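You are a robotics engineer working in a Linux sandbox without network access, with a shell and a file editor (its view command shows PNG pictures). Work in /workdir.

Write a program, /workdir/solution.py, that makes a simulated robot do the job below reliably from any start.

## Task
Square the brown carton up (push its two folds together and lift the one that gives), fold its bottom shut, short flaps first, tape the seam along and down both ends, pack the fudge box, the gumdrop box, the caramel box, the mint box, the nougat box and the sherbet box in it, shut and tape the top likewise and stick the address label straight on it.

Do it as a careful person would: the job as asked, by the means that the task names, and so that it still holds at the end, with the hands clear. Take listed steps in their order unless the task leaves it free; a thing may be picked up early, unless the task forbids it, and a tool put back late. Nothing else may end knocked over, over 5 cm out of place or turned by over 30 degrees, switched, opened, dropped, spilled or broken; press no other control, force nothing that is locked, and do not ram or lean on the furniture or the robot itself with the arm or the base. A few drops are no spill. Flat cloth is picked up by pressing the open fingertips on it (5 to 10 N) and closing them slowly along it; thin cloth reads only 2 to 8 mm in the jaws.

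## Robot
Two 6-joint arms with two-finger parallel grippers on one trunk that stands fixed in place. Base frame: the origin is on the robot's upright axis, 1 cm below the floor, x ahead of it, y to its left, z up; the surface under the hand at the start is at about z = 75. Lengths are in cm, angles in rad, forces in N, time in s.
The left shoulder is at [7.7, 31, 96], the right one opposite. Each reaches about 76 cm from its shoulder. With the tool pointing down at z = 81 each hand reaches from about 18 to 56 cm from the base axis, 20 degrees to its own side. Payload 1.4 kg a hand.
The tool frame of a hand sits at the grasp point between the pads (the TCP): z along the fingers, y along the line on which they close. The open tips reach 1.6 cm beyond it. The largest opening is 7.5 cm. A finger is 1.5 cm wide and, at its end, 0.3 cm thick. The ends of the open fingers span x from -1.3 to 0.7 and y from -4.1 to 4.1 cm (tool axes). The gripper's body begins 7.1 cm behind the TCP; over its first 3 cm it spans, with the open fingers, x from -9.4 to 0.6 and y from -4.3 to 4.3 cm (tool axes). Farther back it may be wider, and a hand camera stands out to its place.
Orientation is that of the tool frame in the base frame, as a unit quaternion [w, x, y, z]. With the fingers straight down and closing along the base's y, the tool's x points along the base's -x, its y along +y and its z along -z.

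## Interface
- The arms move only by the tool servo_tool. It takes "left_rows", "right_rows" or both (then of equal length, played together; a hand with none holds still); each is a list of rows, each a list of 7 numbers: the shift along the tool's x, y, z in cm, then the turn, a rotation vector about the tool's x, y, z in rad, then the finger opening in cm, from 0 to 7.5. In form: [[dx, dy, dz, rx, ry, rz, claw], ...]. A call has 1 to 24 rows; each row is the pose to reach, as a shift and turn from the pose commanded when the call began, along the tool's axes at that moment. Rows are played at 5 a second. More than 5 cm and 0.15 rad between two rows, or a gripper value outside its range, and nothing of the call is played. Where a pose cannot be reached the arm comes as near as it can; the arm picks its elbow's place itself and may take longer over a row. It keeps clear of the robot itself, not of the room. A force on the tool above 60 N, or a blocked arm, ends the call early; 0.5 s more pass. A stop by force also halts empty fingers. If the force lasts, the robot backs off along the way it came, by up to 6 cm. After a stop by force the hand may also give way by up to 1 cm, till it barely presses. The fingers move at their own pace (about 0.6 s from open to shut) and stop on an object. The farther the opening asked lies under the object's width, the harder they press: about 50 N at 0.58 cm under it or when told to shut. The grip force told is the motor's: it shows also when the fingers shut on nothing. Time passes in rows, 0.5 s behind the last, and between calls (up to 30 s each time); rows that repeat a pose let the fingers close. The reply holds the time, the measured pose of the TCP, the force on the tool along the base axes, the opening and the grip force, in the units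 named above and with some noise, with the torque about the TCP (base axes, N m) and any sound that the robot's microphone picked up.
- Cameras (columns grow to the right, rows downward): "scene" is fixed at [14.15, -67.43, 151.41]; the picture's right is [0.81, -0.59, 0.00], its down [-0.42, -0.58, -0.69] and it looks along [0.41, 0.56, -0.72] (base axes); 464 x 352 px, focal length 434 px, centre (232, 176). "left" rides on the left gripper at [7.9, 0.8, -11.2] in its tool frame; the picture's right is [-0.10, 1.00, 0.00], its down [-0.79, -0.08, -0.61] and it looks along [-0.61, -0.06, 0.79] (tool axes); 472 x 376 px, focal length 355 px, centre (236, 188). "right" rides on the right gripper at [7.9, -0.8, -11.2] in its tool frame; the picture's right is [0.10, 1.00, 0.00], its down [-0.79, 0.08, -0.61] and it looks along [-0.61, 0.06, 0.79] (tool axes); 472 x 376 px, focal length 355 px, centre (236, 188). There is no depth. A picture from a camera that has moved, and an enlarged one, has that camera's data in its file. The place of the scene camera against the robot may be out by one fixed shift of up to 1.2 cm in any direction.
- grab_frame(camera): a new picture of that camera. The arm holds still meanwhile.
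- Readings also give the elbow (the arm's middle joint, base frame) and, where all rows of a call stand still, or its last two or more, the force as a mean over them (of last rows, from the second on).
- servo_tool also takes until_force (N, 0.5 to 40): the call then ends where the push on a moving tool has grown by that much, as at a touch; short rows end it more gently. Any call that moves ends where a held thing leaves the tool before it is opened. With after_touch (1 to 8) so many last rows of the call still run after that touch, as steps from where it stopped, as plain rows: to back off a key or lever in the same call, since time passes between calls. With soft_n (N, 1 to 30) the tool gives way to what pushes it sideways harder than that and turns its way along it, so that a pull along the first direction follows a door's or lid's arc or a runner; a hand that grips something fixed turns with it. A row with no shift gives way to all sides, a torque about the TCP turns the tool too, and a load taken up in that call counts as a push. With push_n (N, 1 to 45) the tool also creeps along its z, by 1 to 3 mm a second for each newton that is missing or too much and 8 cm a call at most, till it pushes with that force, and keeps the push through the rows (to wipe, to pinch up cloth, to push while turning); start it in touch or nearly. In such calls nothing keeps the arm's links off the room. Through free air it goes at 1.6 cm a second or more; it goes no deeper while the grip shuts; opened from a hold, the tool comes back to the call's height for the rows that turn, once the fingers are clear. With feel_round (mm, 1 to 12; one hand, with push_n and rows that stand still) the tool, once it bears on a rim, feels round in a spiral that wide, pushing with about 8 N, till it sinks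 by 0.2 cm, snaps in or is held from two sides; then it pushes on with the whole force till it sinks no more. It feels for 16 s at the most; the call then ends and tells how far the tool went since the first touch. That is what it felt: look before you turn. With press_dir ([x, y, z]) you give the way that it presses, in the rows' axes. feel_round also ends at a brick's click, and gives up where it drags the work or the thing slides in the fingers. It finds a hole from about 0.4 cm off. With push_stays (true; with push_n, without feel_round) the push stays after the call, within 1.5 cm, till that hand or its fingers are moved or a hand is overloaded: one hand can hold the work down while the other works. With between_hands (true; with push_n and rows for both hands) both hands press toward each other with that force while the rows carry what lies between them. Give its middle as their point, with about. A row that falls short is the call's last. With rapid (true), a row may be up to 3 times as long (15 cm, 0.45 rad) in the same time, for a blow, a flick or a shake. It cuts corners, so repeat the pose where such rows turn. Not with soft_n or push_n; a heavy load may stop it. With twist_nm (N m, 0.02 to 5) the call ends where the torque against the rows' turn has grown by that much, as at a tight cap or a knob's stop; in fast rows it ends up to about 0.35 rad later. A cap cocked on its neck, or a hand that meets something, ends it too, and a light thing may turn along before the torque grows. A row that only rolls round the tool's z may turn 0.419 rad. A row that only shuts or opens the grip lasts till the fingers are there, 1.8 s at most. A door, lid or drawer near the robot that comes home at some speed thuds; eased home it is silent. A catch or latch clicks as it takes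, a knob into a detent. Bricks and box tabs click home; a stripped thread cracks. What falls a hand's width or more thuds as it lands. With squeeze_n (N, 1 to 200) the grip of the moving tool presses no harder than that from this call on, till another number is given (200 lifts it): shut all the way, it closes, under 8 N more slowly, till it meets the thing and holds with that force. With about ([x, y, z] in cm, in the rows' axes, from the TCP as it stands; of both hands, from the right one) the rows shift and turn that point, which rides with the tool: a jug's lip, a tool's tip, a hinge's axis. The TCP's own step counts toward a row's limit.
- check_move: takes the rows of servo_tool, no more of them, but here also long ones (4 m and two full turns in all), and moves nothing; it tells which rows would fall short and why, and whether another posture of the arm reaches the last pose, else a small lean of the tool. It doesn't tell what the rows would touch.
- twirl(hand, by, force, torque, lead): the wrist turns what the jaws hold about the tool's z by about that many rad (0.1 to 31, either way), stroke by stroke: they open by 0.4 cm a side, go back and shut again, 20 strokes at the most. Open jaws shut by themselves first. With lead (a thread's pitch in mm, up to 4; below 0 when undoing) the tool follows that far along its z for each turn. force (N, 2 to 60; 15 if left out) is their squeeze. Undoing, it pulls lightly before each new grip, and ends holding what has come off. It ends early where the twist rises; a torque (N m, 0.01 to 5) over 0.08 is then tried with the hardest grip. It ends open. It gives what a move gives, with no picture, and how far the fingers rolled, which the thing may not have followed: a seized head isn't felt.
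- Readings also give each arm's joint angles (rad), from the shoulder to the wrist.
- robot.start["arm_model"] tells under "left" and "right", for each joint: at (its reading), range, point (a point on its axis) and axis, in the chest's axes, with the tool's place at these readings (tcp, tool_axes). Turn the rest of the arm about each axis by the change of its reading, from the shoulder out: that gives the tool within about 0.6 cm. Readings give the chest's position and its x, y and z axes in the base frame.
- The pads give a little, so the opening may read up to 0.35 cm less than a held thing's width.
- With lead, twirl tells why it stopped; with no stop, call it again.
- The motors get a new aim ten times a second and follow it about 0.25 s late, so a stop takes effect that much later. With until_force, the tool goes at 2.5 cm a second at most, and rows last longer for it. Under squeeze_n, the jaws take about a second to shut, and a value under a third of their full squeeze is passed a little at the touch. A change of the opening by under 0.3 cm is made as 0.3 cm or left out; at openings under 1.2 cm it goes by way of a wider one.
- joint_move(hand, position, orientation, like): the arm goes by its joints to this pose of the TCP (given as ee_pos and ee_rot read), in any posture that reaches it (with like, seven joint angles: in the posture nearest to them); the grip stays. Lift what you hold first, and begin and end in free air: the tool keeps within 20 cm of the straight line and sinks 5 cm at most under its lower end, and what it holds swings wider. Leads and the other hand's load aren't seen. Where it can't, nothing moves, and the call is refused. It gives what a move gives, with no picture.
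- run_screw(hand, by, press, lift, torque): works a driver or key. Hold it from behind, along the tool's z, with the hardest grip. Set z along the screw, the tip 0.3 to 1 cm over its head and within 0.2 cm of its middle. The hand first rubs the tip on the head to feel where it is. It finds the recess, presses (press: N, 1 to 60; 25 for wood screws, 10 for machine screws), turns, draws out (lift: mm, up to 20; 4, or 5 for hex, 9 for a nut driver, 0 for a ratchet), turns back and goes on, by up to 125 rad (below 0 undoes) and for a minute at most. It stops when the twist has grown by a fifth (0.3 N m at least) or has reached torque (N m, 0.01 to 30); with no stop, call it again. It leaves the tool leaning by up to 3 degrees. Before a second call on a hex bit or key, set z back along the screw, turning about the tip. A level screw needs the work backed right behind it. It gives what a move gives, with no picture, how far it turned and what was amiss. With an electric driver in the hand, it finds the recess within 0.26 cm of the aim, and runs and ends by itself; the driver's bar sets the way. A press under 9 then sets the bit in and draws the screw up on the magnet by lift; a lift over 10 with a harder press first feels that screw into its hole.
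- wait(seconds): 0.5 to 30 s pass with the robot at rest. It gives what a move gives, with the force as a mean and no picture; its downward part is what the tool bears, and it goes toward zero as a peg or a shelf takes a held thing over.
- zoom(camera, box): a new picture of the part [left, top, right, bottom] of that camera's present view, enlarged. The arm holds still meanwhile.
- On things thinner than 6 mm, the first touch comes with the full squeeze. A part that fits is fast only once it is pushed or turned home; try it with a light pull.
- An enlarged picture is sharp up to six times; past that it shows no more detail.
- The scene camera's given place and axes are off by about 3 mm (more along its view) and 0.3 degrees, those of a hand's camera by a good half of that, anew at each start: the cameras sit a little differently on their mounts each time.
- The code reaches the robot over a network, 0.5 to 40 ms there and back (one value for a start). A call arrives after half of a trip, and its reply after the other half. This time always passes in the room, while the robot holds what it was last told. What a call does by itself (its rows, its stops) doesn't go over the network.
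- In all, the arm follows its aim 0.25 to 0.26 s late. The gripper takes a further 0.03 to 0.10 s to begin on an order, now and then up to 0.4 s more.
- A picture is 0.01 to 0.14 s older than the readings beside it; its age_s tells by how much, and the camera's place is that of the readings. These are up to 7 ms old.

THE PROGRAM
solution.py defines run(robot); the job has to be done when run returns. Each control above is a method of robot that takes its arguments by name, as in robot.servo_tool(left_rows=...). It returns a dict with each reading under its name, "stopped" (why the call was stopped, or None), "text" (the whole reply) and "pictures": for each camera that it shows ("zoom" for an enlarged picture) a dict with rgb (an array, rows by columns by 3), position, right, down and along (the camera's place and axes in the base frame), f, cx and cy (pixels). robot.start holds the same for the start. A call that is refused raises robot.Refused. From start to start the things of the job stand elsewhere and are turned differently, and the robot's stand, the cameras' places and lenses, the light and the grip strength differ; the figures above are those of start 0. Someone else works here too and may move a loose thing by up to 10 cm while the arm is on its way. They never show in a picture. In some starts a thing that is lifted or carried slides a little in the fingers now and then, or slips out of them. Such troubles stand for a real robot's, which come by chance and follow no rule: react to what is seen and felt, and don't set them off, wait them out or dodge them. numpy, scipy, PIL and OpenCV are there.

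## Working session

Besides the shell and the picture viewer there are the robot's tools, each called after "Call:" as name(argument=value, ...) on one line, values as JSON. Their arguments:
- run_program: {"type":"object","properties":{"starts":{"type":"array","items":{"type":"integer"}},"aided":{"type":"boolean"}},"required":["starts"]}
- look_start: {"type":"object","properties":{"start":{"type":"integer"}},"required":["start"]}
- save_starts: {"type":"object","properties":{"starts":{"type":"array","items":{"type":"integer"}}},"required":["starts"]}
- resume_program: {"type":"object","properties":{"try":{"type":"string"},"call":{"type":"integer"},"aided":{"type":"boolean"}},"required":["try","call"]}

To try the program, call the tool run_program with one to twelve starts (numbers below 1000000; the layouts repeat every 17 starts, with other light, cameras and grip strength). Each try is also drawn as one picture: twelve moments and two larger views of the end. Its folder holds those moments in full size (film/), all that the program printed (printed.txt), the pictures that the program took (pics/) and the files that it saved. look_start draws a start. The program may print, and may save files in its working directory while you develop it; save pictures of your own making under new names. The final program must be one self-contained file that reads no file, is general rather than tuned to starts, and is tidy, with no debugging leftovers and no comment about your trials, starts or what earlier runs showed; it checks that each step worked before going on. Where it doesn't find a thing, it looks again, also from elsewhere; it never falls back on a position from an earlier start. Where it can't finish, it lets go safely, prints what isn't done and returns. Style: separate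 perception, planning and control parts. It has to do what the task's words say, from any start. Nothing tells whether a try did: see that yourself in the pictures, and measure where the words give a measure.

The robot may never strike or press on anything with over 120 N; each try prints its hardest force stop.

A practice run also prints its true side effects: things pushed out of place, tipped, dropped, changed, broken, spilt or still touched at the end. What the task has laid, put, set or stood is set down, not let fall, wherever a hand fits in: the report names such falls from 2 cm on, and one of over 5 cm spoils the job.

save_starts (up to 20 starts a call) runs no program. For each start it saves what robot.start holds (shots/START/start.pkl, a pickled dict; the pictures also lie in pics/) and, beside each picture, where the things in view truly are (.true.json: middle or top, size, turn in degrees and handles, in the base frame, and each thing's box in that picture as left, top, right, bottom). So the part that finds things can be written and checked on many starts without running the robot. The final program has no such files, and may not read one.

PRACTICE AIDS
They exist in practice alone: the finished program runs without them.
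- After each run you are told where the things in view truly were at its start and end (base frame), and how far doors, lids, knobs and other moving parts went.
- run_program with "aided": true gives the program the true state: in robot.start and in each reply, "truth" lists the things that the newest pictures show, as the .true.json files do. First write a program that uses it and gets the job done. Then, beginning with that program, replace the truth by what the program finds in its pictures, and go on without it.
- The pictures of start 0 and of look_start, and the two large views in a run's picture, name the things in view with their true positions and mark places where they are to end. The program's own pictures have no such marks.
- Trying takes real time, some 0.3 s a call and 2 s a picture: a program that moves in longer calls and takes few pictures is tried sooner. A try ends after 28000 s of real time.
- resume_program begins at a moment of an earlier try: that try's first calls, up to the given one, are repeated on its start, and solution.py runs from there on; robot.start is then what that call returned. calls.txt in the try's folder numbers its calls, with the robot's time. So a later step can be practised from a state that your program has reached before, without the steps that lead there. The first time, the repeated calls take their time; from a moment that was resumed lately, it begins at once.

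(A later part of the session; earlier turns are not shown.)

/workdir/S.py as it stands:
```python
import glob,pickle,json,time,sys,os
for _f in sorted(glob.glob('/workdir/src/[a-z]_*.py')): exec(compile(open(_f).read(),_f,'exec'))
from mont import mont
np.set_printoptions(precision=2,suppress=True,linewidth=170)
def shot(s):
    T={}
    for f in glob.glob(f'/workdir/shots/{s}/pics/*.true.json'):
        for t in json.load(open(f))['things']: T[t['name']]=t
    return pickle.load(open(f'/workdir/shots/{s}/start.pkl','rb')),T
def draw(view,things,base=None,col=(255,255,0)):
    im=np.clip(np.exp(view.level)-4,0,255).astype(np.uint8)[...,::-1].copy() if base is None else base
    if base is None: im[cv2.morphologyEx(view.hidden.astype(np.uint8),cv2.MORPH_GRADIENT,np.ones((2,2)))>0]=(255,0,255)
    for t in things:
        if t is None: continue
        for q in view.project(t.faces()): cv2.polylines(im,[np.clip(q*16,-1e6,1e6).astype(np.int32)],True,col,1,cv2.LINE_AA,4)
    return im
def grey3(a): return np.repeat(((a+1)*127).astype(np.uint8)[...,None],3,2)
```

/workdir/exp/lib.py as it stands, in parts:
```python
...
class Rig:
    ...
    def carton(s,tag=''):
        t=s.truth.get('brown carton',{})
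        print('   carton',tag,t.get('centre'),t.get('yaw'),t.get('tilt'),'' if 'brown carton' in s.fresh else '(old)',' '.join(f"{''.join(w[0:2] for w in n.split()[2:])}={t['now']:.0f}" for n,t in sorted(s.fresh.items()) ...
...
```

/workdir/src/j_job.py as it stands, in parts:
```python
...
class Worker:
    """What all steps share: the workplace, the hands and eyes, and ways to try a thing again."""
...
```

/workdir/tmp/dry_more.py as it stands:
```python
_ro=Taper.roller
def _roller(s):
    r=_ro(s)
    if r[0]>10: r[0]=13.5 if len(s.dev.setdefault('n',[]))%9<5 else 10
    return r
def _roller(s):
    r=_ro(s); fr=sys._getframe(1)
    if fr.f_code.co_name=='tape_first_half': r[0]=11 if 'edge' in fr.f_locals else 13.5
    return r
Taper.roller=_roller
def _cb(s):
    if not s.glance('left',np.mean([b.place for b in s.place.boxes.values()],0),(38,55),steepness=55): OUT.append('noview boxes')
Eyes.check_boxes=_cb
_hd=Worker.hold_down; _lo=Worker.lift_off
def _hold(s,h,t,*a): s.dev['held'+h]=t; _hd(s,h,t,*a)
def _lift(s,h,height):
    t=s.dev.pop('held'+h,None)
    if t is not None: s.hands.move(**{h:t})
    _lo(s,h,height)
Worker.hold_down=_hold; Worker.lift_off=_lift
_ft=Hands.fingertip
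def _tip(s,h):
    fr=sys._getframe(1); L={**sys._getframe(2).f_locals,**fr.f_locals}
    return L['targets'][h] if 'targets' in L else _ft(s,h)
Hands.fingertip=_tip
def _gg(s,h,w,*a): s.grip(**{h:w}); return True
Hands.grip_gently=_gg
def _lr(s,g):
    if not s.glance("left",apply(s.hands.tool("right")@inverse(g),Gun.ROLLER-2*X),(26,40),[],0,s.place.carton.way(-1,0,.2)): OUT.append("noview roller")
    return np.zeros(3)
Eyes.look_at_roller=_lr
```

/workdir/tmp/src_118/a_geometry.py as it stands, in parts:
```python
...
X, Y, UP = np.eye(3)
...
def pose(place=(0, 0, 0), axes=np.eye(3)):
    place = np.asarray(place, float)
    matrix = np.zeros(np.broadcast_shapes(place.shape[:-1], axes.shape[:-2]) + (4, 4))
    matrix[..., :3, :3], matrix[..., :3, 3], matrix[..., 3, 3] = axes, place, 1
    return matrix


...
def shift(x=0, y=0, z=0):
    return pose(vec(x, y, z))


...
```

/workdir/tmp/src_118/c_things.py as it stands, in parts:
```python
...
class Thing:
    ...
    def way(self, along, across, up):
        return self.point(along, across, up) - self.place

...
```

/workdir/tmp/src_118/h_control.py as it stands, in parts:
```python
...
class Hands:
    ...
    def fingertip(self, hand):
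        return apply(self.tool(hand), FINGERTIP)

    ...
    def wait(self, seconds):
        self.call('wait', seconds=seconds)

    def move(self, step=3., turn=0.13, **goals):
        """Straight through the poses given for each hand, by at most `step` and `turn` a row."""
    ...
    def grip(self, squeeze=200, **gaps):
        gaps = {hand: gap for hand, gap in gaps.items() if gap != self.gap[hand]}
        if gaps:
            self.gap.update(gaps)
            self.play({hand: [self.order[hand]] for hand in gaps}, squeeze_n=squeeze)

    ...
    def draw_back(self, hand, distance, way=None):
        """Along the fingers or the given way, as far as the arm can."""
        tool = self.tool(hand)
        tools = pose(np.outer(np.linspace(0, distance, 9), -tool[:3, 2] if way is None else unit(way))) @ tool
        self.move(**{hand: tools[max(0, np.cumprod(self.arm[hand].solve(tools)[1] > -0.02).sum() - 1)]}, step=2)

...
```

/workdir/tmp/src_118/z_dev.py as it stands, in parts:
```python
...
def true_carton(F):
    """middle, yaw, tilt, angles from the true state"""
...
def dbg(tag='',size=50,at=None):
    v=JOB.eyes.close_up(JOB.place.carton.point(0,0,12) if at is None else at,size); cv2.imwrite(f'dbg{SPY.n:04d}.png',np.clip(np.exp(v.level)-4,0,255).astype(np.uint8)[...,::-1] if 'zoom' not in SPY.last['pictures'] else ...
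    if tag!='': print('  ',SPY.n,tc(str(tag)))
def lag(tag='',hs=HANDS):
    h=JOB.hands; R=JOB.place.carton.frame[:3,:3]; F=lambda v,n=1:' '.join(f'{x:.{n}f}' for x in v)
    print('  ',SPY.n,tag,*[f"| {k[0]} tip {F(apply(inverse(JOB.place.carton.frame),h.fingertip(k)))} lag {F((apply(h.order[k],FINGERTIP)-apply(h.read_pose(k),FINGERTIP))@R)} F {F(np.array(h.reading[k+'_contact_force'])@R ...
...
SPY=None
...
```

```bash
cd /workdir && export PYTHONPATH=$PYTHONPATH:.:tmp OMP_NUM_THREADS=1 OPENBLAS_NUM_THREADS=1; cat > tmp/x1.py <<'EOF'
_lo=Worker.lift_off
def _tilt(tag):
    dbg(tag,30,JOB.hands.fingertip('left')); lag(tag,['left']); t=true_carton(SPY.fresh); return t[2] if t else 0
def _lift(self,hand,height):
    h=self.hands
    if hand=='left' and height==7 and h.holding_down[hand] and self.place.carton.contents:
        tool=h.tool('left'); h.move(left=tool,step=2); h.move(left=shift(z=2.5)@tool,step=2)
        if _tilt('up')>2.5:
            h.wait(3)
            if _tilt('waited')>2.5:
                h.grip(left=1.5)
                if _tilt('opened')>2.5:
                    h.grip(left=5)
                    if _tilt('wide')>2.5:
                        h.grip(left=0); h.move(left=pose(self.place.carton.way(0,4,1.5))@tool,step=1); _tilt('slid')
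        h.draw_back(hand,4.5,UP-0.4*tool[:3,2]); h.holding_down[hand]=False
    _lo(self,hand,height)
Worker.lift_off=_lift
EOF
./build && (timeout 500 python dry.py 0 1 3 6 9 14 2>&1 | cut -c1-250 | tail -12); ./build tmp/x1.py; rm -rf tmp/src_119; cp -r src tmp/src_119; cat dev.json
```

```text
0 (45,-16,-48) 21s real
1 (44,-14,-44) 21s real
3 (42,-6,-40) 20s real; ~there is no way to bring the label onto the carton
6 (42,-6,-40) 22s real
9 (45,-11,-42) 22s real
14 (45,-12,-44) 19s real
{}
```

```bash
cd /workdir && tail -22 solution.py | cut -c1-160 && grep -c "steady_carton\|press_far_flap_propped" solution.py && cat dev.json
```

```text
    t=true_carton(SPY.fresh); h=JOB.hands
    return ' '.join(str(np.round(h.fingertip(k)[2]-JOB.place.table,1)) for k in HANDS)+' z%.1f'%(apply(JOB.dev['G'],t[0])[2]-JOB.place.table)+' inK '+' '.join(s


_lo=Worker.lift_off
def _tilt(tag):
    dbg(tag,30,JOB.hands.fingertip('left')); lag(tag,['left']); t=true_carton(SPY.fresh); return t[2] if t else 0
def _lift(self,hand,height):
    h=self.hands
    if hand=='left' and height==7 and h.holding_down[hand] and self.place.carton.contents:
        tool=h.tool('left'); h.move(left=tool,step=2); h.move(left=shift(z=2.5)@tool,step=2)
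        if _tilt('up')>2.5:
            h.wait(3)
            if _tilt('waited')>2.5:
                h.grip(left=1.5)
                if _tilt('opened')>2.5:
                    h.grip(left=5)
                    if _tilt('wide')>2.5:
                        h.grip(left=0); h.move(left=pose(self.place.carton.way(0,4,1.5))@tool,step=1); _tilt('slid')
        h.draw_back(hand,4.5,UP-0.4*tool[:3,2]); h.holding_down[hand]=False
    _lo(self,hand,height)
Worker.lift_off=_lift
4
{}
```

Call:
run_program(starts=[142,171,173,188,189,190,191,192,193,194,195,196], aided=true)

```text
start 142: the program ran to its end; ended at 2303 s after 1404 calls; force stops 0; side effects: none; picture: runs/119_start142/film.png
truly, at the start (base frame, cm): brown carton middle [45.2, -4.4, 74.2], turned -111.0 degrees; fudge box middle [27.3, 17.7, 75.6], turned -115.0 degrees; brown carton inside top [41.0, -2.8, 82.8], turned -111.0 degrees; gumdrop box middle [29.5, 27.8, 75.3], turned -112.0 degrees; caramel box middle [41.0, 22.1, 75.5], turned -98.0 degrees; mint box middle [63.0, 19.7, 75.0], turned -176.0 degrees; nougat box middle [50.8, 17.8, 75.3], turned -84.0 degrees; sherbet box middle [41.2, 35.2, 75.4], turned 2.0 degrees; address label middle [64.1, -36.0, 81.5], turned -113.0 degrees; brown carton back bottom flap middle [30.4, -16.9, 75.1], turned to 0.0 degrees (shut 90.0, open 0.0); brown carton right bottom flap middle [29.5, -20.4, 74.5], turned to -0.0 degrees (shut 90.0, open 0.0); brown carton back wall middle [39.2, -20.3, 75.1], turned to 178.0 degrees (shut 90.0, open 0.0); brown carton front bottom flap middle [36.4, -1.0, 74.2], turned to 0.0 degrees (shut 90.0, open 0.0); brown carton right wall middle [37.9, -23.6, 74.5], turned to 2.0 degrees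 (shut 90.0, open 0.0); brown carton left bottom flap middle [38.0, 2.1, 74.8], turned to 0.0 degrees (shut 90.0, open 0.0); brown carton left wall middle [46.4, -1.1, 74.8], turned to 2.0 degrees (shut 90.0, open 0.0)
truly, at the end (base frame, cm): brown carton middle [47.6, 20.7, 79.2], turned -7.0 degrees; address label middle [46.6, 8.2, 84.5], turned -97.0 degrees
truly, parts that move: brown carton back bottom flap turns from 90 (shut) to 0 (open) degrees: 0 at the start, -23.7 to 90.4 on the way, 90 at the end; brown carton right bottom flap turns from 90 (shut) to 0 (open) degrees: -0 at the start, -0.1 to 158.6 on the way, 89.7 at the end; brown carton back wall turns from 90 (shut) to 0 (open) degrees: 178 at the start, 45 to 178 on the way, 90.6 at the end; brown carton front bottom flap turns from 90 (shut) to 0 (open) degrees: 0 at the start, -2.8 to 90.4 on the way, 90 at the end; brown carton right wall turns from 90 (shut) to 0 (open) degrees: 2 at the start, 2 to 135 on the way, 89.4 at the end; brown carton left bottom flap turns from 90 (shut) to 0 (open) degrees: 0 at the start, 0 to 160.9 on the way, 89.7 at the end; brown carton left wall turns from 90 (shut) to 0 (open) degrees: 2 at the start, 2 to 133.6 on the way, 89.4 at the end; brown carton left top flap turns from 90 (shut) to 0 (open) degrees: 0 at the start, -34.6 to 134 on the way, 90 at the end
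295 Trying again: a move was cut short (stopped in row 13 (left hand): the held thing left the tool; the commanded pose is now the measured one)
713 Trying again: the gumdrop box has been moved
897 Trying again: a move was cut short (stopped in row 5 (left hand): the held thing left the tool; the commanded pose is now the measured one)
933 Trying again: a move was cut short (stopped in row 5 (left hand): the held thing left the tool; the commanded pose is now the measured one)
969 Trying again: a move was cut short (stopped in row 5 (left hand): the held thing left the tool; the commanded pose is now the measured one)
1159 Trying again: a move was cut short (stopped in row 7 (right hand): the held thing left the tool; the commanded pose is now the measured one)
END  T(46.7,12.4,-7) t0 c89 bt90 ft90 lt90 rt90 label [ 0.6 -3.8  5.3] 0.4 [84.4, 84.5] gun (array([0.3, 0.1, 0. ]), 3.0)

start 171: the program ran to its end; ended at 1646 s after 1106 calls; force stops 0; side effects: parcel fudge was dropped, not set down; fudge box was let fall 5 cm into its place; picture: runs/119_start171/film.png
truly, at the start (base frame, cm): brown carton middle [46.5, -4.1, 74.3], turned -95.0 degrees; fudge box middle [42.2, 34.6, 75.9], turned 44.0 degrees; brown carton inside top [42.1, -3.7, 83.0], turned -95.0 degrees; gumdrop box middle [64.3, 24.8, 75.6], turned 28.0 degrees; caramel box middle [53.7, 21.0, 75.8], turned -161.0 degrees; mint box middle [40.2, 19.8, 75.3], turned 95.0 degrees; nougat box middle [65.6, -2.1, 75.6], turned 171.0 degrees; sherbet box middle [74.4, 9.6, 75.7], turned -69.0 degrees; address label middle [61.4, -41.0, 81.7], turned -95.0 degrees; brown carton front bottom flap middle [37.2, -3.3, 74.3], turned to 0.0 degrees (shut 90.0, open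 0.0); brown carton left bottom flap middle [37.8, 0.2, 75.0], turned to 0.0 degrees (shut 90.0, open 0.0); brown carton back bottom flap middle [35.7, -20.2, 75.3], turned to 0.0 degrees (shut 90.0, open 0.0); brown carton left wall middle [46.8, -0.6, 75.0], turned to 2.0 degrees (shut 90.0, open 0.0); brown carton back wall middle [45.0, -21.0, 75.3], turned to 178.0 degrees (shut 90.0, open 0.0); brown carton front top flap middle [55.8, -4.9, 74.3], turned to 0.0 degrees (shut 90.0, open 0.0); brown carton left top flap middle [55.8, -1.4, 75.0], turned to 0.0 degrees (shut 90.0, open 0.0)
truly, at the end (base frame, cm): brown carton middle [49.7, 13.8, 79.4], turned -31.0 degrees; fudge box middle [41.8, 26.8, 75.9], turned 51.0 degrees; gumdrop box middle [64.3, 24.8, 75.6], turned 28.0 degrees; caramel box middle [53.5, 21.1, 75.8], turned -177.0 degrees; mint box middle [48.3, 46.5, 75.3], turned 111.0 degrees; nougat box middle [38.9, 45.5, 75.6], turned 110.0 degrees; sherbet box middle [52.2, 34.8, 75.7], turned -84.0 degrees; address label middle [61.4, -41.0, 81.7], turned -95.0 degrees; brown carton left top flap middle [34.0, 13.2, 88.2], turned to -16.7 degrees (shut 90.0, open 0.0); brown carton left wall middle [35.1, 12.6, 79.4], turned to 87.7 degrees (shut 90.0, open 0.0); brown carton front top flap middle [49.7, 13.8, 88.8], turned to 0.1 degrees (shut 90.0, open 0.0); brown carton left bottom flap middle [38.8, 10.5, 75.0], turned to 94.0 degrees (shut 90.0, open 0.0); brown carton front bottom flap middle [47.5, 10.1, 74.3], turned to 90.3 degrees (shut 90.0, open 0.0); brown carton back wall middle [41.2, -1.3, 79.4], turned to 92.3 degrees (shut 90.0, open 0.0); brown carton back top flap middle [41.3, -1.3, 88.8], turned to 1.1 degrees (shut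 90.0, open 0.0); brown carton right wall middle [55.9, -0.1, 79.4], turned to 87.7 degrees (shut 90.0, open 0.0)
truly, parts that move: brown carton front bottom flap turns from 90 (shut) to 0 (open) degrees: 0 at the start, -2.8 to 90.5 on the way, 90.3 at the end; brown carton left bottom flap turns from 90 (shut) to 0 (open) degrees: 0 at the start, -0.5 to 162.6 on the way, 94 at the end; brown carton back bottom flap turns from 90 (shut) to 0 (open) degrees: 0 at the start, -20.6 to 90.4 on the way, 90.2 at the end; brown carton left wall turns from 90 (shut) to 0 (open) degrees: 2 at the start, 2 to 131.8 on the way, 87.7 at the end; brown carton back wall turns from 90 (shut) to 0 (open) degrees: 178 at the start, 45 to 178 on the way, 92.3 at the end; brown carton front top flap turns from 90 (shut) to 0 (open) degrees: 0 at the start, -4.9 to 1.3 on the way, 0.1 at the end; brown carton left top flap turns from 90 (shut) to 0 (open) degrees: 0 at the start, -34.8 to 0 on the way, -16.7 at the end; brown carton right bottom flap turns from 90 (shut) to 0 (open) degrees: -0 at the start, -0.1 to 158.7 on the way, 91.5 at the end
348 Trying again: a move was cut short (stopped in row 3 (left hand): the held thing left the tool; the commanded pose is now the measured one)
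583 Trying again: the flap was out of reach
833 Trying again: a move was cut short (stopped in row 4 (left hand): the held thing left the tool; the commanded pose is now the measured one)
868 Trying again: a move was cut short (stopped in row 5 (left hand): the held thing left the tool; the commanded pose is now the measured one)
906 Trying again: a move was cut short (stopped in row 7 (left hand): the held thing left the tool; the commanded pose is now the measured one)
950 Trying again: a move was cut short (stopped in row 4 (left hand): the held thing left the tool; the commanded pose is now the measured one)
988 Trying again: a move was cut short (stopped in row 4 (left hand): the held thing left the tool; the commanded pose is now the measured one)
1026 Trying again: a move was cut short (stopped in row 5 (left hand): the held thing left the tool; the commanded pose is now the measured one)
1060 Trying again: a move was cut short (stopped in row 5 (left hand): the held thing left the tool; the commanded pose is now the measured one)
1100 Trying again: a move was cut short (stopped in row 4 (left hand): the held thing left the tool; the commanded pose is now the measured one)
FAILED pack the fudge box 1105 Trouble('a move was cut short (stopped in row 4 (left hand): the held thing left the tool; the commanded pose is now the measured one)') send:2021 < play:2011 < move:1983 < _move:3567 < take_box:2513

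start 173: the program ran to its end; ended at 1756 s after 1081 calls; force stops 0; side effects: none; picture: runs/119_start173/film.png
truly, at the start (base frame, cm): brown carton middle [49.7, 18.0, 75.0], turned -86.0 degrees; fudge box middle [40.7, 34.8, 76.5], turned 86.0 degrees; brown carton inside top [45.2, 17.6, 83.7], turned -86.0 degrees; gumdrop box middle [27.9, 14.9, 76.2], turned -171.0 degrees; caramel box middle [46.1, 46.8, 76.4], turned -153.0 degrees; mint box middle [56.2, 37.7, 75.9], turned 46.0 degrees; nougat box middle [30.0, 36.3, 76.2], turned -84.0 degrees; sherbet box middle [57.1, 48.2, 76.3], turned -173.0 degrees; address label middle [69.7, -22.1, 82.3], turned -104.0 degrees; brown carton back bottom flap middle [41.6, 0.3, 76.0], turned to 0.0 degrees (shut 90.0, open 0.0); brown carton right bottom flap middle [42.2, -3.1, 75.3], turned to -0.0 degrees (shut 90.0, open 0.0); brown carton left bottom flap middle [40.4, 20.8, 75.7], turned to 0.0 degrees (shut 90.0, open 0.0); brown carton front bottom flap middle [40.3, 17.3, 75.0], turned to 0.0 degrees (shut 90.0, open 0.0); brown carton back wall middle [50.9, 1.0, 76.0], turned to 178.0 degrees (shut 90.0, open 0.0); brown carton left wall middle [49.4, 21.5, 75.7], turned to 2.0 degrees (shut 90.0, open 0.0); brown carton left top flap middle [58.4, 22.1, 75.7], turned to 0.0 degrees (shut 90.0, open 0.0)
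truly, at the end (base frame, cm): brown carton middle [48.2, 22.7, 80.0], turned -6.0 degrees; address label middle [69.7, -22.1, 82.3], turned -104.0 degrees; brown carton back top flap middle [47.3, 9.7, 85.1], turned to 90.2 degrees (shut 90.0, open 0.0); brown carton left top flap middle [39.7, 15.0, 84.7], turned to 90.0 degrees (shut 90.0, open 0.0); brown carton front top flap middle [47.8, 18.4, 85.1], turned to 90.3 degrees (shut 90.0, open 0.0); brown carton right top flap middle [55.3, 13.1, 84.7], turned to 90.0 degrees (shut 90.0, open 0.0); brown carton back wall middle [46.8, 5.4, 80.0], turned to 91.7 degrees (shut 90.0, open 0.0); brown carton left wall middle [35.4, 15.3, 80.0], turned to 88.3 degrees (shut 90.0, open 0.0); brown carton right wall middle [59.6, 12.7, 80.0], turned to 88.3 degrees (shut 90.0, open 0.0); leaflet middle [79.2, 10.6, 88.1], turned -85.0 degrees; red tape gun middle [41.3, -51.5, 77.7], turned 36.0 degrees
truly, parts that move: brown carton back bottom flap turns from 90 (shut) to 0 (open) degrees: 0 at the start, -24.9 to 90.5 on the way, 90 at the end; brown carton right bottom flap turns from 90 (shut) to 0 (open) degrees: -0 at the start, -0.1 to 158 on the way, 89.7 at the end; brown carton left bottom flap turns from 90 (shut) to 0 (open) degrees: 0 at the start, -0.3 to 161.3 on the way, 89.7 at the end; brown carton front bottom flap turns from 90 (shut) to 0 (open) degrees: 0 at the start, -3 to 90.5 on the way, 90 at the end; brown carton back wall turns from 90 (shut) to 0 (open) degrees: 178 at the start, 45 to 178 on the way, 91.7 at the end; brown carton left wall turns from 90 (shut) to 0 (open) degrees: 2 at the start, 2 to 133.8 on the way, 88.3 at the end; brown carton left top flap turns from 90 (shut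) to 0 (open) degrees: 0 at the start, -34.3 to 145.1 on the way, 90 at the end; brown carton back top flap turns from 90 (shut) to 0 (open) degrees: 0 at the start, -0.4 to 90.3 on the way, 90.2 at the end
570 Trying again: a move was cut short (stopped in row 10 (left hand): the held thing left the tool; the commanded pose is now the measured one)
FAILED tape the top 1080 Trouble('the carton is not as it should be') look_at_carton:2267 < g:3504 < g:3516 < <lambda>:2723 < until:2430

start 188: the program ran to its end; ended at 2299 s after 1292 calls; force stops 0; side effects: parcel nougat broken; picture: runs/119_start188/film.png
truly, at the start (base frame, cm): fudge box middle [42.2, 34.6, 75.9], turned 44.0 degrees; brown carton inside top [42.1, -3.7, 83.0], turned -95.0 degrees; gumdrop box middle [64.3, 24.8, 75.6], turned 28.0 degrees; caramel box middle [53.7, 21.0, 75.8], turned -161.0 degrees; mint box middle [40.2, 19.8, 75.3], turned 95.0 degrees; nougat box middle [65.6, -2.1, 75.6], turned 171.0 degrees; sherbet box middle [74.4, 9.6, 75.7], turned -69.0 degrees; address label middle [61.4, -41.0, 81.7], turned -95.0 degrees; brown carton back bottom flap middle [35.7, -20.2, 75.3], turned to 0.0 degrees (shut 90.0, open 0.0); brown carton front bottom flap middle [37.2, -3.3, 74.3], turned to 0.0 degrees (shut 90.0, open 0.0); brown carton right bottom flap middle [35.8, -23.7, 74.6], turned to -0.0 degrees (shut 90.0, open 0.0); brown carton left bottom flap middle [37.8, 0.2, 75.0], turned to 0.0 degrees (shut 90.0, open 0.0); brown carton back wall middle [45.0, -21.0, 75.3], turned to 178.0 degrees (shut 90.0, open 0.0); brown carton right wall middle [44.7, -24.5, 74.6], turned to 2.0 degrees (shut 90.0, open 0.0); brown carton left wall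 middle [46.8, -0.6, 75.0], turned to 2.0 degrees (shut 90.0, open 0.0); brown carton back top flap middle [54.4, -21.8, 75.3], turned to 0.0 degrees (shut 90.0, open 0.0)
truly, at the end (base frame, cm): brown carton middle [51.7, 0.7, 79.4], turned -39.0 degrees; address label middle [44.6, -9.7, 84.6], turned 51.0 degrees
truly, parts that move: brown carton back bottom flap turns from 90 (shut) to 0 (open) degrees: 0 at the start, -18.1 to 90.6 on the way, 90 at the end; brown carton front bottom flap turns from 90 (shut) to 0 (open) degrees: 0 at the start, -4.5 to 90.5 on the way, 90 at the end; brown carton right bottom flap turns from 90 (shut) to 0 (open) degrees: -0 at the start, -0.2 to 158.1 on the way, 89.7 at the end; brown carton left bottom flap turns from 90 (shut) to 0 (open) degrees: 0 at the start, -0.8 to 158.1 on the way, 89.7 at the end; brown carton back wall turns from 90 (shut) to 0 (open) degrees: 178 at the start, 45 to 178 on the way, 91.2 at the end; brown carton right wall turns from 90 (shut) to 0 (open) degrees: 2 at the start, 2 to 135 on the way, 88.8 at the end; brown carton left wall turns from 90 (shut) to 0 (open) degrees: 2 at the start, 2 to 107.8 on the way, 88.8 at the end; brown carton back top flap turns from 90 (shut) to 0 (open) degrees: 0 at the start, -20 to 90.3 on the way, 90.3 at the end
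191 Trying again: a move was cut short (stopped in row 3 (left hand): the held thing left the tool; the commanded pose is now the measured one)
END  T(46.9,-5.9,-39) t0 c89 bt90 ft90 lt96 rt90 label [ 0.9 -3.9  5.2] 0.3 [84.6, 84.7] gun (array([0.2, 0.2, 0. ]), 2.0)

start 189: the program ran to its end; ended at 2108 s after 1222 calls; force stops 0; side effects: none; picture: runs/119_start189/film.png
truly, at the start (base frame, cm): brown carton middle [34.9, -5.5, 74.8], turned -104.0 degrees; fudge box middle [19.7, 23.2, 76.3], turned -119.0 degrees; brown carton inside top [30.6, -4.4, 83.5], turned -104.0 degrees; gumdrop box middle [36.8, 18.5, 76.0], turned 158.0 degrees; caramel box middle [48.8, 10.9, 76.2], turned -96.0 degrees; mint box middle [46.8, 25.0, 75.7], turned -162.0 degrees; nougat box middle [25.4, 38.9, 76.0], turned -77.0 degrees; sherbet box middle [44.4, 35.3, 76.1], turned 137.0 degrees; address label middle [54.3, -30.1, 82.1], turned -94.0 degrees; brown carton front bottom flap middle [25.8, -3.2, 74.8], turned to 0.0 degrees (shut 90.0, open 0.0); brown carton left bottom flap middle [27.0, 0.1, 75.5], turned to 0.0 degrees (shut 90.0, open 0.0); brown carton left wall middle [35.8, -2.1, 75.5], turned to 2.0 degrees (shut 90.0, open 0.0); brown carton back bottom flap middle [21.7, -19.7, 75.8], turned to 0.0 degrees (shut 90.0, open 0.0); brown carton back wall middle [30.8, -21.9, 75.8], turned to 178.0 degrees (shut 90.0, open 0.0); brown carton left top flap middle [44.5, -4.3, 75.5], turned to 0.0 degrees (shut 90.0, open 0.0); brown carton front top flap middle [44.0, -7.8, 74.8], turned to 0.0 degrees (shut 90.0, open 0.0)
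truly, at the end (base frame, cm): brown carton middle [46.6, 2.4, 79.8], turned -42.0 degrees; address label middle [43.8, -1.7, 85.1], turned -132.0 degrees
truly, parts that move: brown carton front bottom flap turns from 90 (shut) to 0 (open) degrees: 0 at the start, -20.9 to 90.5 on the way, 90 at the end; brown carton left bottom flap turns from 90 (shut) to 0 (open) degrees: 0 at the start, 0 to 164.3 on the way, 89.7 at the end; brown carton left wall turns from 90 (shut) to 0 (open) degrees: 2 at the start, 2 to 108.3 on the way, 88.7 at the end; brown carton back bottom flap turns from 90 (shut) to 0 (open) degrees: 0 at the start, -22.3 to 90.6 on the way, 90 at the end; brown carton back wall turns from 90 (shut) to 0 (open) degrees: 178 at the start, 45 to 178 on the way, 91.3 at the end; brown carton left top flap turns from 90 (shut) to 0 (open) degrees: 0 at the start, -34.6 to 156.2 on the way, 93.5 at the end; brown carton front top flap turns from 90 (shut) to 0 (open) degrees: 0 at the start, -23.2 to 90.4 on the way, 90.1 at the end; brown carton right bottom flap turns from 90 (shut) to 0 (open) degrees: -0 at the start, -0.7 to 155.7 on the way, 89.7 at the end
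END  T(41.1,-4.1,-42) t0 c89 bt90 ft90 lt94 rt90 label [0.5 3.8 5.3] -0.2 [85.1, 85.1] gun (array([0.2, 0.1, 0. ]), 0.0)

start 190: the program ran to its end; ended at 2139 s after 1172 calls; force stops 0; side effects: none; picture: runs/119_start190/film.png
truly, at the start (base frame, cm): brown carton middle [49.7, 18.0, 75.0], turned -86.0 degrees; fudge box middle [40.7, 34.8, 76.5], turned 86.0 degrees; brown carton inside top [45.2, 17.6, 83.7], turned -86.0 degrees; gumdrop box middle [27.9, 14.9, 76.2], turned -171.0 degrees; caramel box middle [46.1, 46.8, 76.4], turned -153.0 degrees; mint box middle [56.2, 37.7, 75.9], turned 46.0 degrees; nougat box middle [30.0, 36.3, 76.2], turned -84.0 degrees; sherbet box middle [57.1, 48.2, 76.3], turned -173.0 degrees; address label middle [69.7, -22.1, 82.3], turned -104.0 degrees; brown carton back bottom flap middle [41.6, 0.3, 76.0], turned to 0.0 degrees (shut 90.0, open 0.0); brown carton right bottom flap middle [42.2, -3.1, 75.3], turned to -0.0 degrees (shut 90.0, open 0.0); brown carton left bottom flap middle [40.4, 20.8, 75.7], turned to 0.0 degrees (shut 90.0, open 0.0); brown carton front bottom flap middle [40.3, 17.3, 75.0], turned to 0.0 degrees (shut 90.0, open 0.0); brown carton back wall middle [50.9, 1.0, 76.0], turned to 178.0 degrees (shut 90.0, open 0.0); brown carton left wall middle [49.4, 21.5, 75.7], turned to 2.0 degrees (shut 90.0, open 0.0); brown carton left top flap middle [58.4, 22.1, 75.7], turned to 0.0 degrees (shut 90.0, open 0.0)
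truly, at the end (base frame, cm): brown carton middle [50.5, -3.6, 80.0], turned -42.0 degrees; address label middle [41.9, -13.8, 85.3], turned -133.0 degrees
truly, parts that move: brown carton back bottom flap turns from 90 (shut) to 0 (open) degrees: 0 at the start, -23.4 to 90.6 on the way, 90 at the end; brown carton right bottom flap turns from 90 (shut) to 0 (open) degrees: -0 at the start, -0.1 to 155.7 on the way, 89.7 at the end; brown carton left bottom flap turns from 90 (shut) to 0 (open) degrees: 0 at the start, -0.6 to 161.3 on the way, 89.7 at the end; brown carton front bottom flap turns from 90 (shut) to 0 (open) degrees: 0 at the start, -22.1 to 90.5 on the way, 90 at the end; brown carton back wall turns from 90 (shut) to 0 (open) degrees: 178 at the start, 45 to 178 on the way, 91.2 at the end; brown carton left wall turns from 90 (shut) to 0 (open) degrees: 2 at the start, 2 to 107.6 on the way, 88.8 at the end; brown carton left top flap turns from 90 (shut) to 0 (open) degrees: 0 at the start, -33.4 to 157.3 on the way, 94 at the end; brown carton back top flap turns from 90 (shut) to 0 (open) degrees: 0 at the start, -12.6 to 90.3 on the way, 90.3 at the end
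END  T(45.1,-9.8,-42) t0 c89 bt90 ft89 lt94 rt90 label [ 0.3 -4.6  5.3] -0.9 [85.3, 85.3] gun (array([ 0.1, -0.4,  0. ]), -1.0)

start 191: the program ran to its end; ended at 2452 s after 1400 calls; force stops 0; side effects: none; picture: runs/119_start191/film.png
truly, at the start (base frame, cm): brown carton middle [40.3, -9.7, 74.9], turned -92.0 degrees; fudge box middle [31.1, 8.1, 76.5], turned 19.0 degrees; brown carton inside top [35.8, -9.5, 83.5], turned -92.0 degrees; gumdrop box middle [43.0, 9.1, 76.1], turned -100.0 degrees; caramel box middle [63.5, -10.9, 76.4], turned -90.0 degrees; mint box middle [44.9, 27.9, 75.8], turned -153.0 degrees; nougat box middle [60.0, 2.7, 76.1], turned 16.0 degrees; sherbet box middle [55.2, 23.7, 76.3], turned 161.0 degrees; address label middle [56.9, -45.9, 82.2], turned -92.0 degrees; brown carton back bottom flap middle [30.2, -26.3, 75.8], turned to 0.0 degrees (shut 90.0, open 0.0); brown carton back wall middle [39.6, -26.7, 75.8], turned to 178.0 degrees (shut 90.0, open 0.0); brown carton right bottom flap middle [30.5, -29.8, 75.2], turned to -0.0 degrees (shut 90.0, open 0.0); brown carton right wall middle [39.5, -30.2, 75.2], turned to 2.0 degrees (shut 90.0, open 0.0); brown carton front bottom flap middle [30.9, -9.3, 74.9], turned to 0.0 degrees (shut 90.0, open 0.0); brown carton left bottom flap middle [31.4, -5.8, 75.6], turned to 0.0 degrees (shut 90.0, open 0.0); brown carton left wall middle [40.4, -6.2, 75.6], turned to 2.0 degrees (shut 90.0, open 0.0)
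truly, at the end (base frame, cm): brown carton middle [49.6, 0.0, 79.9], turned -40.0 degrees; address label middle [41.2, -9.5, 85.2], turned 51.0 degrees
truly, parts that move: brown carton back bottom flap turns from 90 (shut) to 0 (open) degrees: 0 at the start, -23 to 90.6 on the way, 90 at the end; brown carton back wall turns from 90 (shut) to 0 (open) degrees: 178 at the start, 45 to 178 on the way, 89.6 at the end; brown carton right bottom flap turns from 90 (shut) to 0 (open) degrees: -0 at the start, -0 to 156.6 on the way, 89.7 at the end; brown carton right wall turns from 90 (shut) to 0 (open) degrees: 2 at the start, 2 to 135 on the way, 90.4 at the end; brown carton front bottom flap turns from 90 (shut) to 0 (open) degrees: 0 at the start, -21.2 to 90.4 on the way, 90 at the end; brown carton left bottom flap turns from 90 (shut) to 0 (open) degrees: 0 at the start, -0.5 to 159.6 on the way, 89.7 at the end; brown carton left wall turns from 90 (shut) to 0 (open) degrees: 2 at the start, 2 to 107.2 on the way, 90.4 at the end; brown carton left top flap turns from 90 (shut) to 0 (open) degrees: 0 at the start, -34.1 to 136 on the way, 90 at the end
366 Trying again: a move was cut short (stopped in row 5 (left hand): the held thing left the tool; the commanded pose is now the measured one)
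822 Trying again: the fingers do not meet the fudge box
END  T(43.4,-6.8,-41) t0 c90 bt90 ft90 lt90 rt90 label [-0.2 -3.9  5.3] 1.2 [85.1, 85.2] gun (array([ 0.4, -0.1,  0. ]), 2.0)

start 192: the program ran to its end; ended at 2179 s after 1205 calls; force stops 0; side effects: none; picture: runs/119_start192/film.png
truly, at the start (base frame, cm): brown carton middle [40.7, -2.2, 73.2], turned -99.0 degrees; fudge box middle [30.1, 22.3, 74.8], turned -6.0 degrees; brown carton inside top [36.3, -1.5, 81.9], turned -99.0 degrees; gumdrop box middle [50.8, 30.2, 74.5], turned 107.0 degrees; caramel box middle [59.4, 40.3, 74.7], turned -50.0 degrees; mint box middle [41.8, 18.7, 74.2], turned 125.0 degrees; nougat box middle [55.7, 12.1, 74.5], turned -103.0 degrees; sherbet box middle [64.6, 26.7, 74.6], turned -10.0 degrees; address label middle [59.1, -38.4, 80.5], turned -84.0 degrees; brown carton front bottom flap middle [31.4, -0.7, 73.2], turned to 0.0 degrees (shut 90.0, open 0.0); brown carton back bottom flap middle [28.7, -17.4, 74.2], turned to 0.0 degrees (shut 90.0, open 0.0); brown carton left bottom flap middle [32.4, 2.7, 73.9], turned to 0.0 degrees (shut 90.0, open 0.0); brown carton back wall middle [37.9, -19.0, 74.2], turned to 178.0 degrees (shut 90.0, open 0.0); brown carton left wall middle [41.2, 1.3, 73.9], turned to 2.0 degrees (shut 90.0, open 0.0); brown carton front top flap middle [49.9, -3.7, 73.2], turned to 0.0 degrees (shut 90.0, open 0.0); brown carton back top flap middle [47.2, -20.5, 74.2], turned to 0.0 degrees (shut 90.0, open 0.0)
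truly, at the end (base frame, cm): brown carton middle [50.3, -0.6, 78.3], turned -38.0 degrees; address label middle [47.8, -4.5, 83.5], turned -128.0 degrees
truly, parts that move: brown carton front bottom flap turns from 90 (shut) to 0 (open) degrees: 0 at the start, -3.7 to 90.5 on the way, 90 at the end; brown carton back bottom flap turns from 90 (shut) to 0 (open) degrees: 0 at the start, -22.8 to 90.6 on the way, 90 at the end; brown carton left bottom flap turns from 90 (shut) to 0 (open) degrees: 0 at the start, -0.1 to 158.3 on the way, 89.7 at the end; brown carton back wall turns from 90 (shut) to 0 (open) degrees: 178 at the start, 45 to 178 on the way, 91.1 at the end; brown carton left wall turns from 90 (shut) to 0 (open) degrees: 2 at the start, 2 to 135 on the way, 88.9 at the end; brown carton front top flap turns from 90 (shut) to 0 (open) degrees: 0 at the start, -14.4 to 90.3 on the way, 90 at the end; brown carton back top flap turns from 90 (shut) to 0 (open) degrees: 0 at the start, -0.4 to 90.3 on the way, 90 at the end; brown carton left top flap turns from 90 (shut) to 0 (open) degrees: 0 at the start, -34 to 152.1 on the way, 90.9 at the end
END  T(44.9,-7.1,-37) t0 c89 bt90 ft90 lt91 rt90 label [0.2 4.  5.3] -0.4 [83.5, 83.5] gun (array([0.7, 0. , 0. ]), 0.0)

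start 193: the program ran to its end; ended at 1834 s after 1145 calls; force stops 0; side effects: none; picture: runs/119_start193/film.png
truly, at the start (base frame, cm): brown carton middle [45.2, -4.4, 74.2], turned -111.0 degrees; fudge box middle [27.3, 17.7, 75.6], turned -115.0 degrees; brown carton inside top [41.0, -2.8, 82.8], turned -111.0 degrees; gumdrop box middle [29.5, 27.8, 75.3], turned -112.0 degrees; caramel box middle [41.0, 22.1, 75.5], turned -98.0 degrees; mint box middle [63.0, 19.7, 75.0], turned -176.0 degrees; nougat box middle [50.8, 17.8, 75.3], turned -84.0 degrees; sherbet box middle [41.2, 35.2, 75.4], turned 2.0 degrees; brown carton back bottom flap middle [30.4, -16.9, 75.1], turned to 0.0 degrees (shut 90.0, open 0.0); brown carton front bottom flap middle [36.4, -1.0, 74.2], turned to 0.0 degrees (shut 90.0, open 0.0); brown carton left bottom flap middle [38.0, 2.1, 74.8], turned to 0.0 degrees (shut 90.0, open 0.0); brown carton back wall middle [39.2, -20.3, 75.1], turned to 178.0 degrees (shut 90.0, open 0.0); brown carton left wall middle [46.4, -1.1, 74.8], turned to 2.0 degrees (shut 90.0, open 0.0); brown carton back top flap middle [47.9, -23.6, 75.1], turned to 0.0 degrees (shut 90.0, open 0.0); brown carton front top flap middle [54.0, -7.7, 74.2], turned to 0.0 degrees (shut 90.0, open 0.0); brown carton left top flap middle [54.8, -4.3, 74.8], turned to 0.0 degrees (shut 90.0, open 0.0)
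truly, at the end (base frame, cm): brown carton middle [51.4, 36.0, 79.2], turned -11.0 degrees; address label middle [64.1, -36.0, 81.5], turned -113.0 degrees; brown carton back top flap middle [49.3, 23.1, 84.3], turned to 90.2 degrees (shut 90.0, open 0.0); brown carton back wall middle [48.5, 18.9, 79.2], turned to 91.4 degrees (shut 90.0, open 0.0); brown carton left top flap middle [42.2, 29.0, 83.8], turned to 90.6 degrees (shut 90.0, open 0.0); brown carton right top flap middle [57.7, 25.9, 83.9], turned to 90.0 degrees (shut 90.0, open 0.0); brown carton front top flap middle [50.6, 31.8, 84.3], turned to 90.2 degrees (shut 90.0, open 0.0); brown carton left wall middle [38.0, 29.7, 79.2], turned to 88.6 degrees (shut 90.0, open 0.0); brown carton right wall middle [61.9, 25.2, 79.2], turned to 88.6 degrees (shut 90.0, open 0.0); label feeder middle [66.5, -37.0, 77.7], turned -113.0 degrees
truly, parts that move: brown carton back bottom flap turns from 90 (shut) to 0 (open) degrees: 0 at the start, -22.1 to 90.5 on the way, 90.4 at the end; brown carton front bottom flap turns from 90 (shut) to 0 (open) degrees: 0 at the start, -3.2 to 90.4 on the way, 90 at the end; brown carton left bottom flap turns from 90 (shut) to 0 (open) degrees: 0 at the start, -0.2 to 160.3 on the way, 89.7 at the end; brown carton back wall turns from 90 (shut) to 0 (open) degrees: 178 at the start, 45 to 178 on the way, 91.4 at the end; brown carton left wall turns from 90 (shut) to 0 (open) degrees: 2 at the start, 2 to 130.3 on the way, 88.6 at the end; brown carton back top flap turns from 90 (shut) to 0 (open) degrees: 0 at the start, -20.4 to 90.3 on the way, 90.2 at the end; brown carton front top flap turns from 90 (shut) to 0 (open) degrees: 0 at the start, -20.1 to 90.3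 on the way, 90.2 at the end; brown carton left top flap turns from 90 (shut) to 0 (open) degrees: 0 at the start, -34.3 to 151.4 on the way, 90.6 at the end
548 Trying again: a move was cut short (stopped in row 9 (right hand): the held thing left the tool; the commanded pose is now the measured one)
677 Trying again: a move was cut short (stopped in row 1 (left hand): the held thing left the tool; the commanded pose is now the measured one)
solution.py:803: RuntimeWarning: overflow encountered in multiply
  likeness = likeness * (np.abs(np.abs(depth) * 3 * np.percentile(norm(seen), 20) / view.focal - 1.4) < 0.7)
FAILED tape the top 1144 Trouble('the carton is not as it should be') look_at_carton:2267 < g:3504 < g:3516 < <lambda>:2723 < until:2430

start 194: the program ran to its end; ended at 1573 s after 1000 calls; force stops 0; side effects: parcel gumdrops on the floor; parcel gumdrops was dropped, not set down; picture: runs/119_start194/film.png
truly, at the start (base frame, cm): brown carton middle [28.9, -15.3, 74.8], turned -89.0 degrees; fudge box middle [22.8, 5.4, 76.4], turned -159.0 degrees; brown carton inside top [24.5, -15.4, 83.5], turned -89.0 degrees; gumdrop box middle [23.9, 26.9, 76.1], turned 160.0 degrees; caramel box middle [33.2, 12.0, 76.3], turned 81.0 degrees; mint box middle [51.0, -12.5, 75.8], turned 180.0 degrees; nougat box middle [58.4, 13.0, 76.1], turned 2.0 degrees; sherbet box middle [39.7, 26.7, 76.2], turned 22.0 degrees; address label middle [49.4, -45.4, 82.2], turned -94.0 degrees; brown carton front top flap middle [38.3, -15.2, 74.8], turned to 0.0 degrees (shut 90.0, open 0.0); brown carton left top flap middle [37.9, -11.7, 75.5], turned to 0.0 degrees (shut 90.0, open 0.0); brown carton left wall middle [28.9, -11.8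, 75.5], turned to 2.0 degrees (shut 90.0, open 0.0); brown carton back top flap middle [38.6, -32.2, 75.8], turned to 0.0 degrees (shut 90.0, open 0.0); brown carton back wall middle [29.2, -32.3, 75.8], turned to 178.0 degrees (shut 90.0, open 0.0); brown carton left bottom flap middle [19.9, -12.0, 75.5], turned to 0.0 degrees (shut 90.0, open 0.0); brown carton back bottom flap middle [19.8, -32.5, 75.8], turned to 0.0 degrees (shut 90.0, open 0.0)
truly, at the end (base frame, cm): brown carton middle [47.1, 13.3, 79.9], turned -30.0 degrees; fudge box middle [51.4, 5.0, 77.1], turned -119.0 degrees; brown carton inside top [42.7, 5.9, 75.4], turned -30.0 degrees; caramel box middle [35.6, 39.3, 76.3], turned 108.0 degrees; mint box middle [61.8, 21.1, 75.8], turned -96.0 degrees; nougat box middle [42.8, 30.0, 76.1], turned 90.0 degrees; sherbet box middle [53.5, 28.0, 76.2], turned 94.0 degrees; address label middle [49.4, -45.4, 82.2], turned -94.0 degrees; label feeder middle [52.0, -45.6, 78.4], turned -94.0 degrees; leaflet middle [74.4, -18.6, 87.9], turned -90.0 degrees; brown carton front top flap middle [47.1, 13.4, 89.3], turned to -1.6 degrees (shut 90.0, open 0.0); brown carton right top flap middle [53.5, -0.5, 88.9], turned to -0.8 degrees (shut 90.0, open 0.0); brown carton left top flap middle [31.4, 12.4, 88.7], turned to -14.9 degrees (shut 90.0, open 0.0); brown carton back top flap middle [38.9, -1.9, 89.3], turned to 1.1 degrees (shut 90.0, open 0.0); brown carton right wall middle [53.4, -0.5, 79.9], turned to 87.8 degrees (shut 90.0, open 0.0); brown carton back wall middle [38.8, -2.0, 79.9], turned to 92.2 degrees (shut 90.0, open 0.0)
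truly, parts that move: brown carton front top flap turns from 90 (shut) to 0 (open) degrees: 0 at the start, -15.3 to 2.3 on the way, -1.6 at the end; brown carton left top flap turns from 90 (shut) to 0 (open) degrees: 0 at the start, -34.1 to 0.2 on the way, -14.9 at the end; brown carton left wall turns from 90 (shut) to 0 (open) degrees: 2 at the start, 2 to 106.9 on the way, 87.8 at the end; brown carton back top flap turns from 90 (shut) to 0 (open) degrees: 0 at the start, 0 to 1.5 on the way, 1.1 at the end; brown carton back wall turns from 90 (shut) to 0 (open) degrees: 178 at the start, 45 to 178 on the way, 92.2 at the end; brown carton left bottom flap turns from 90 (shut) to 0 (open) degrees: 0 at the start, 0 to 160.2 on the way, 92.1 at the end; brown carton back bottom flap turns from 90 (shut) to 0 (open) degrees: 0 at the start, -19.4 to 90.6 on the way, 90.3 at the end; brown carton front bottom flap turns from 90 (shut) to 0 (open) degrees: 0 at the start, -4.9 to 90.5 on the way, 90.2 at the end
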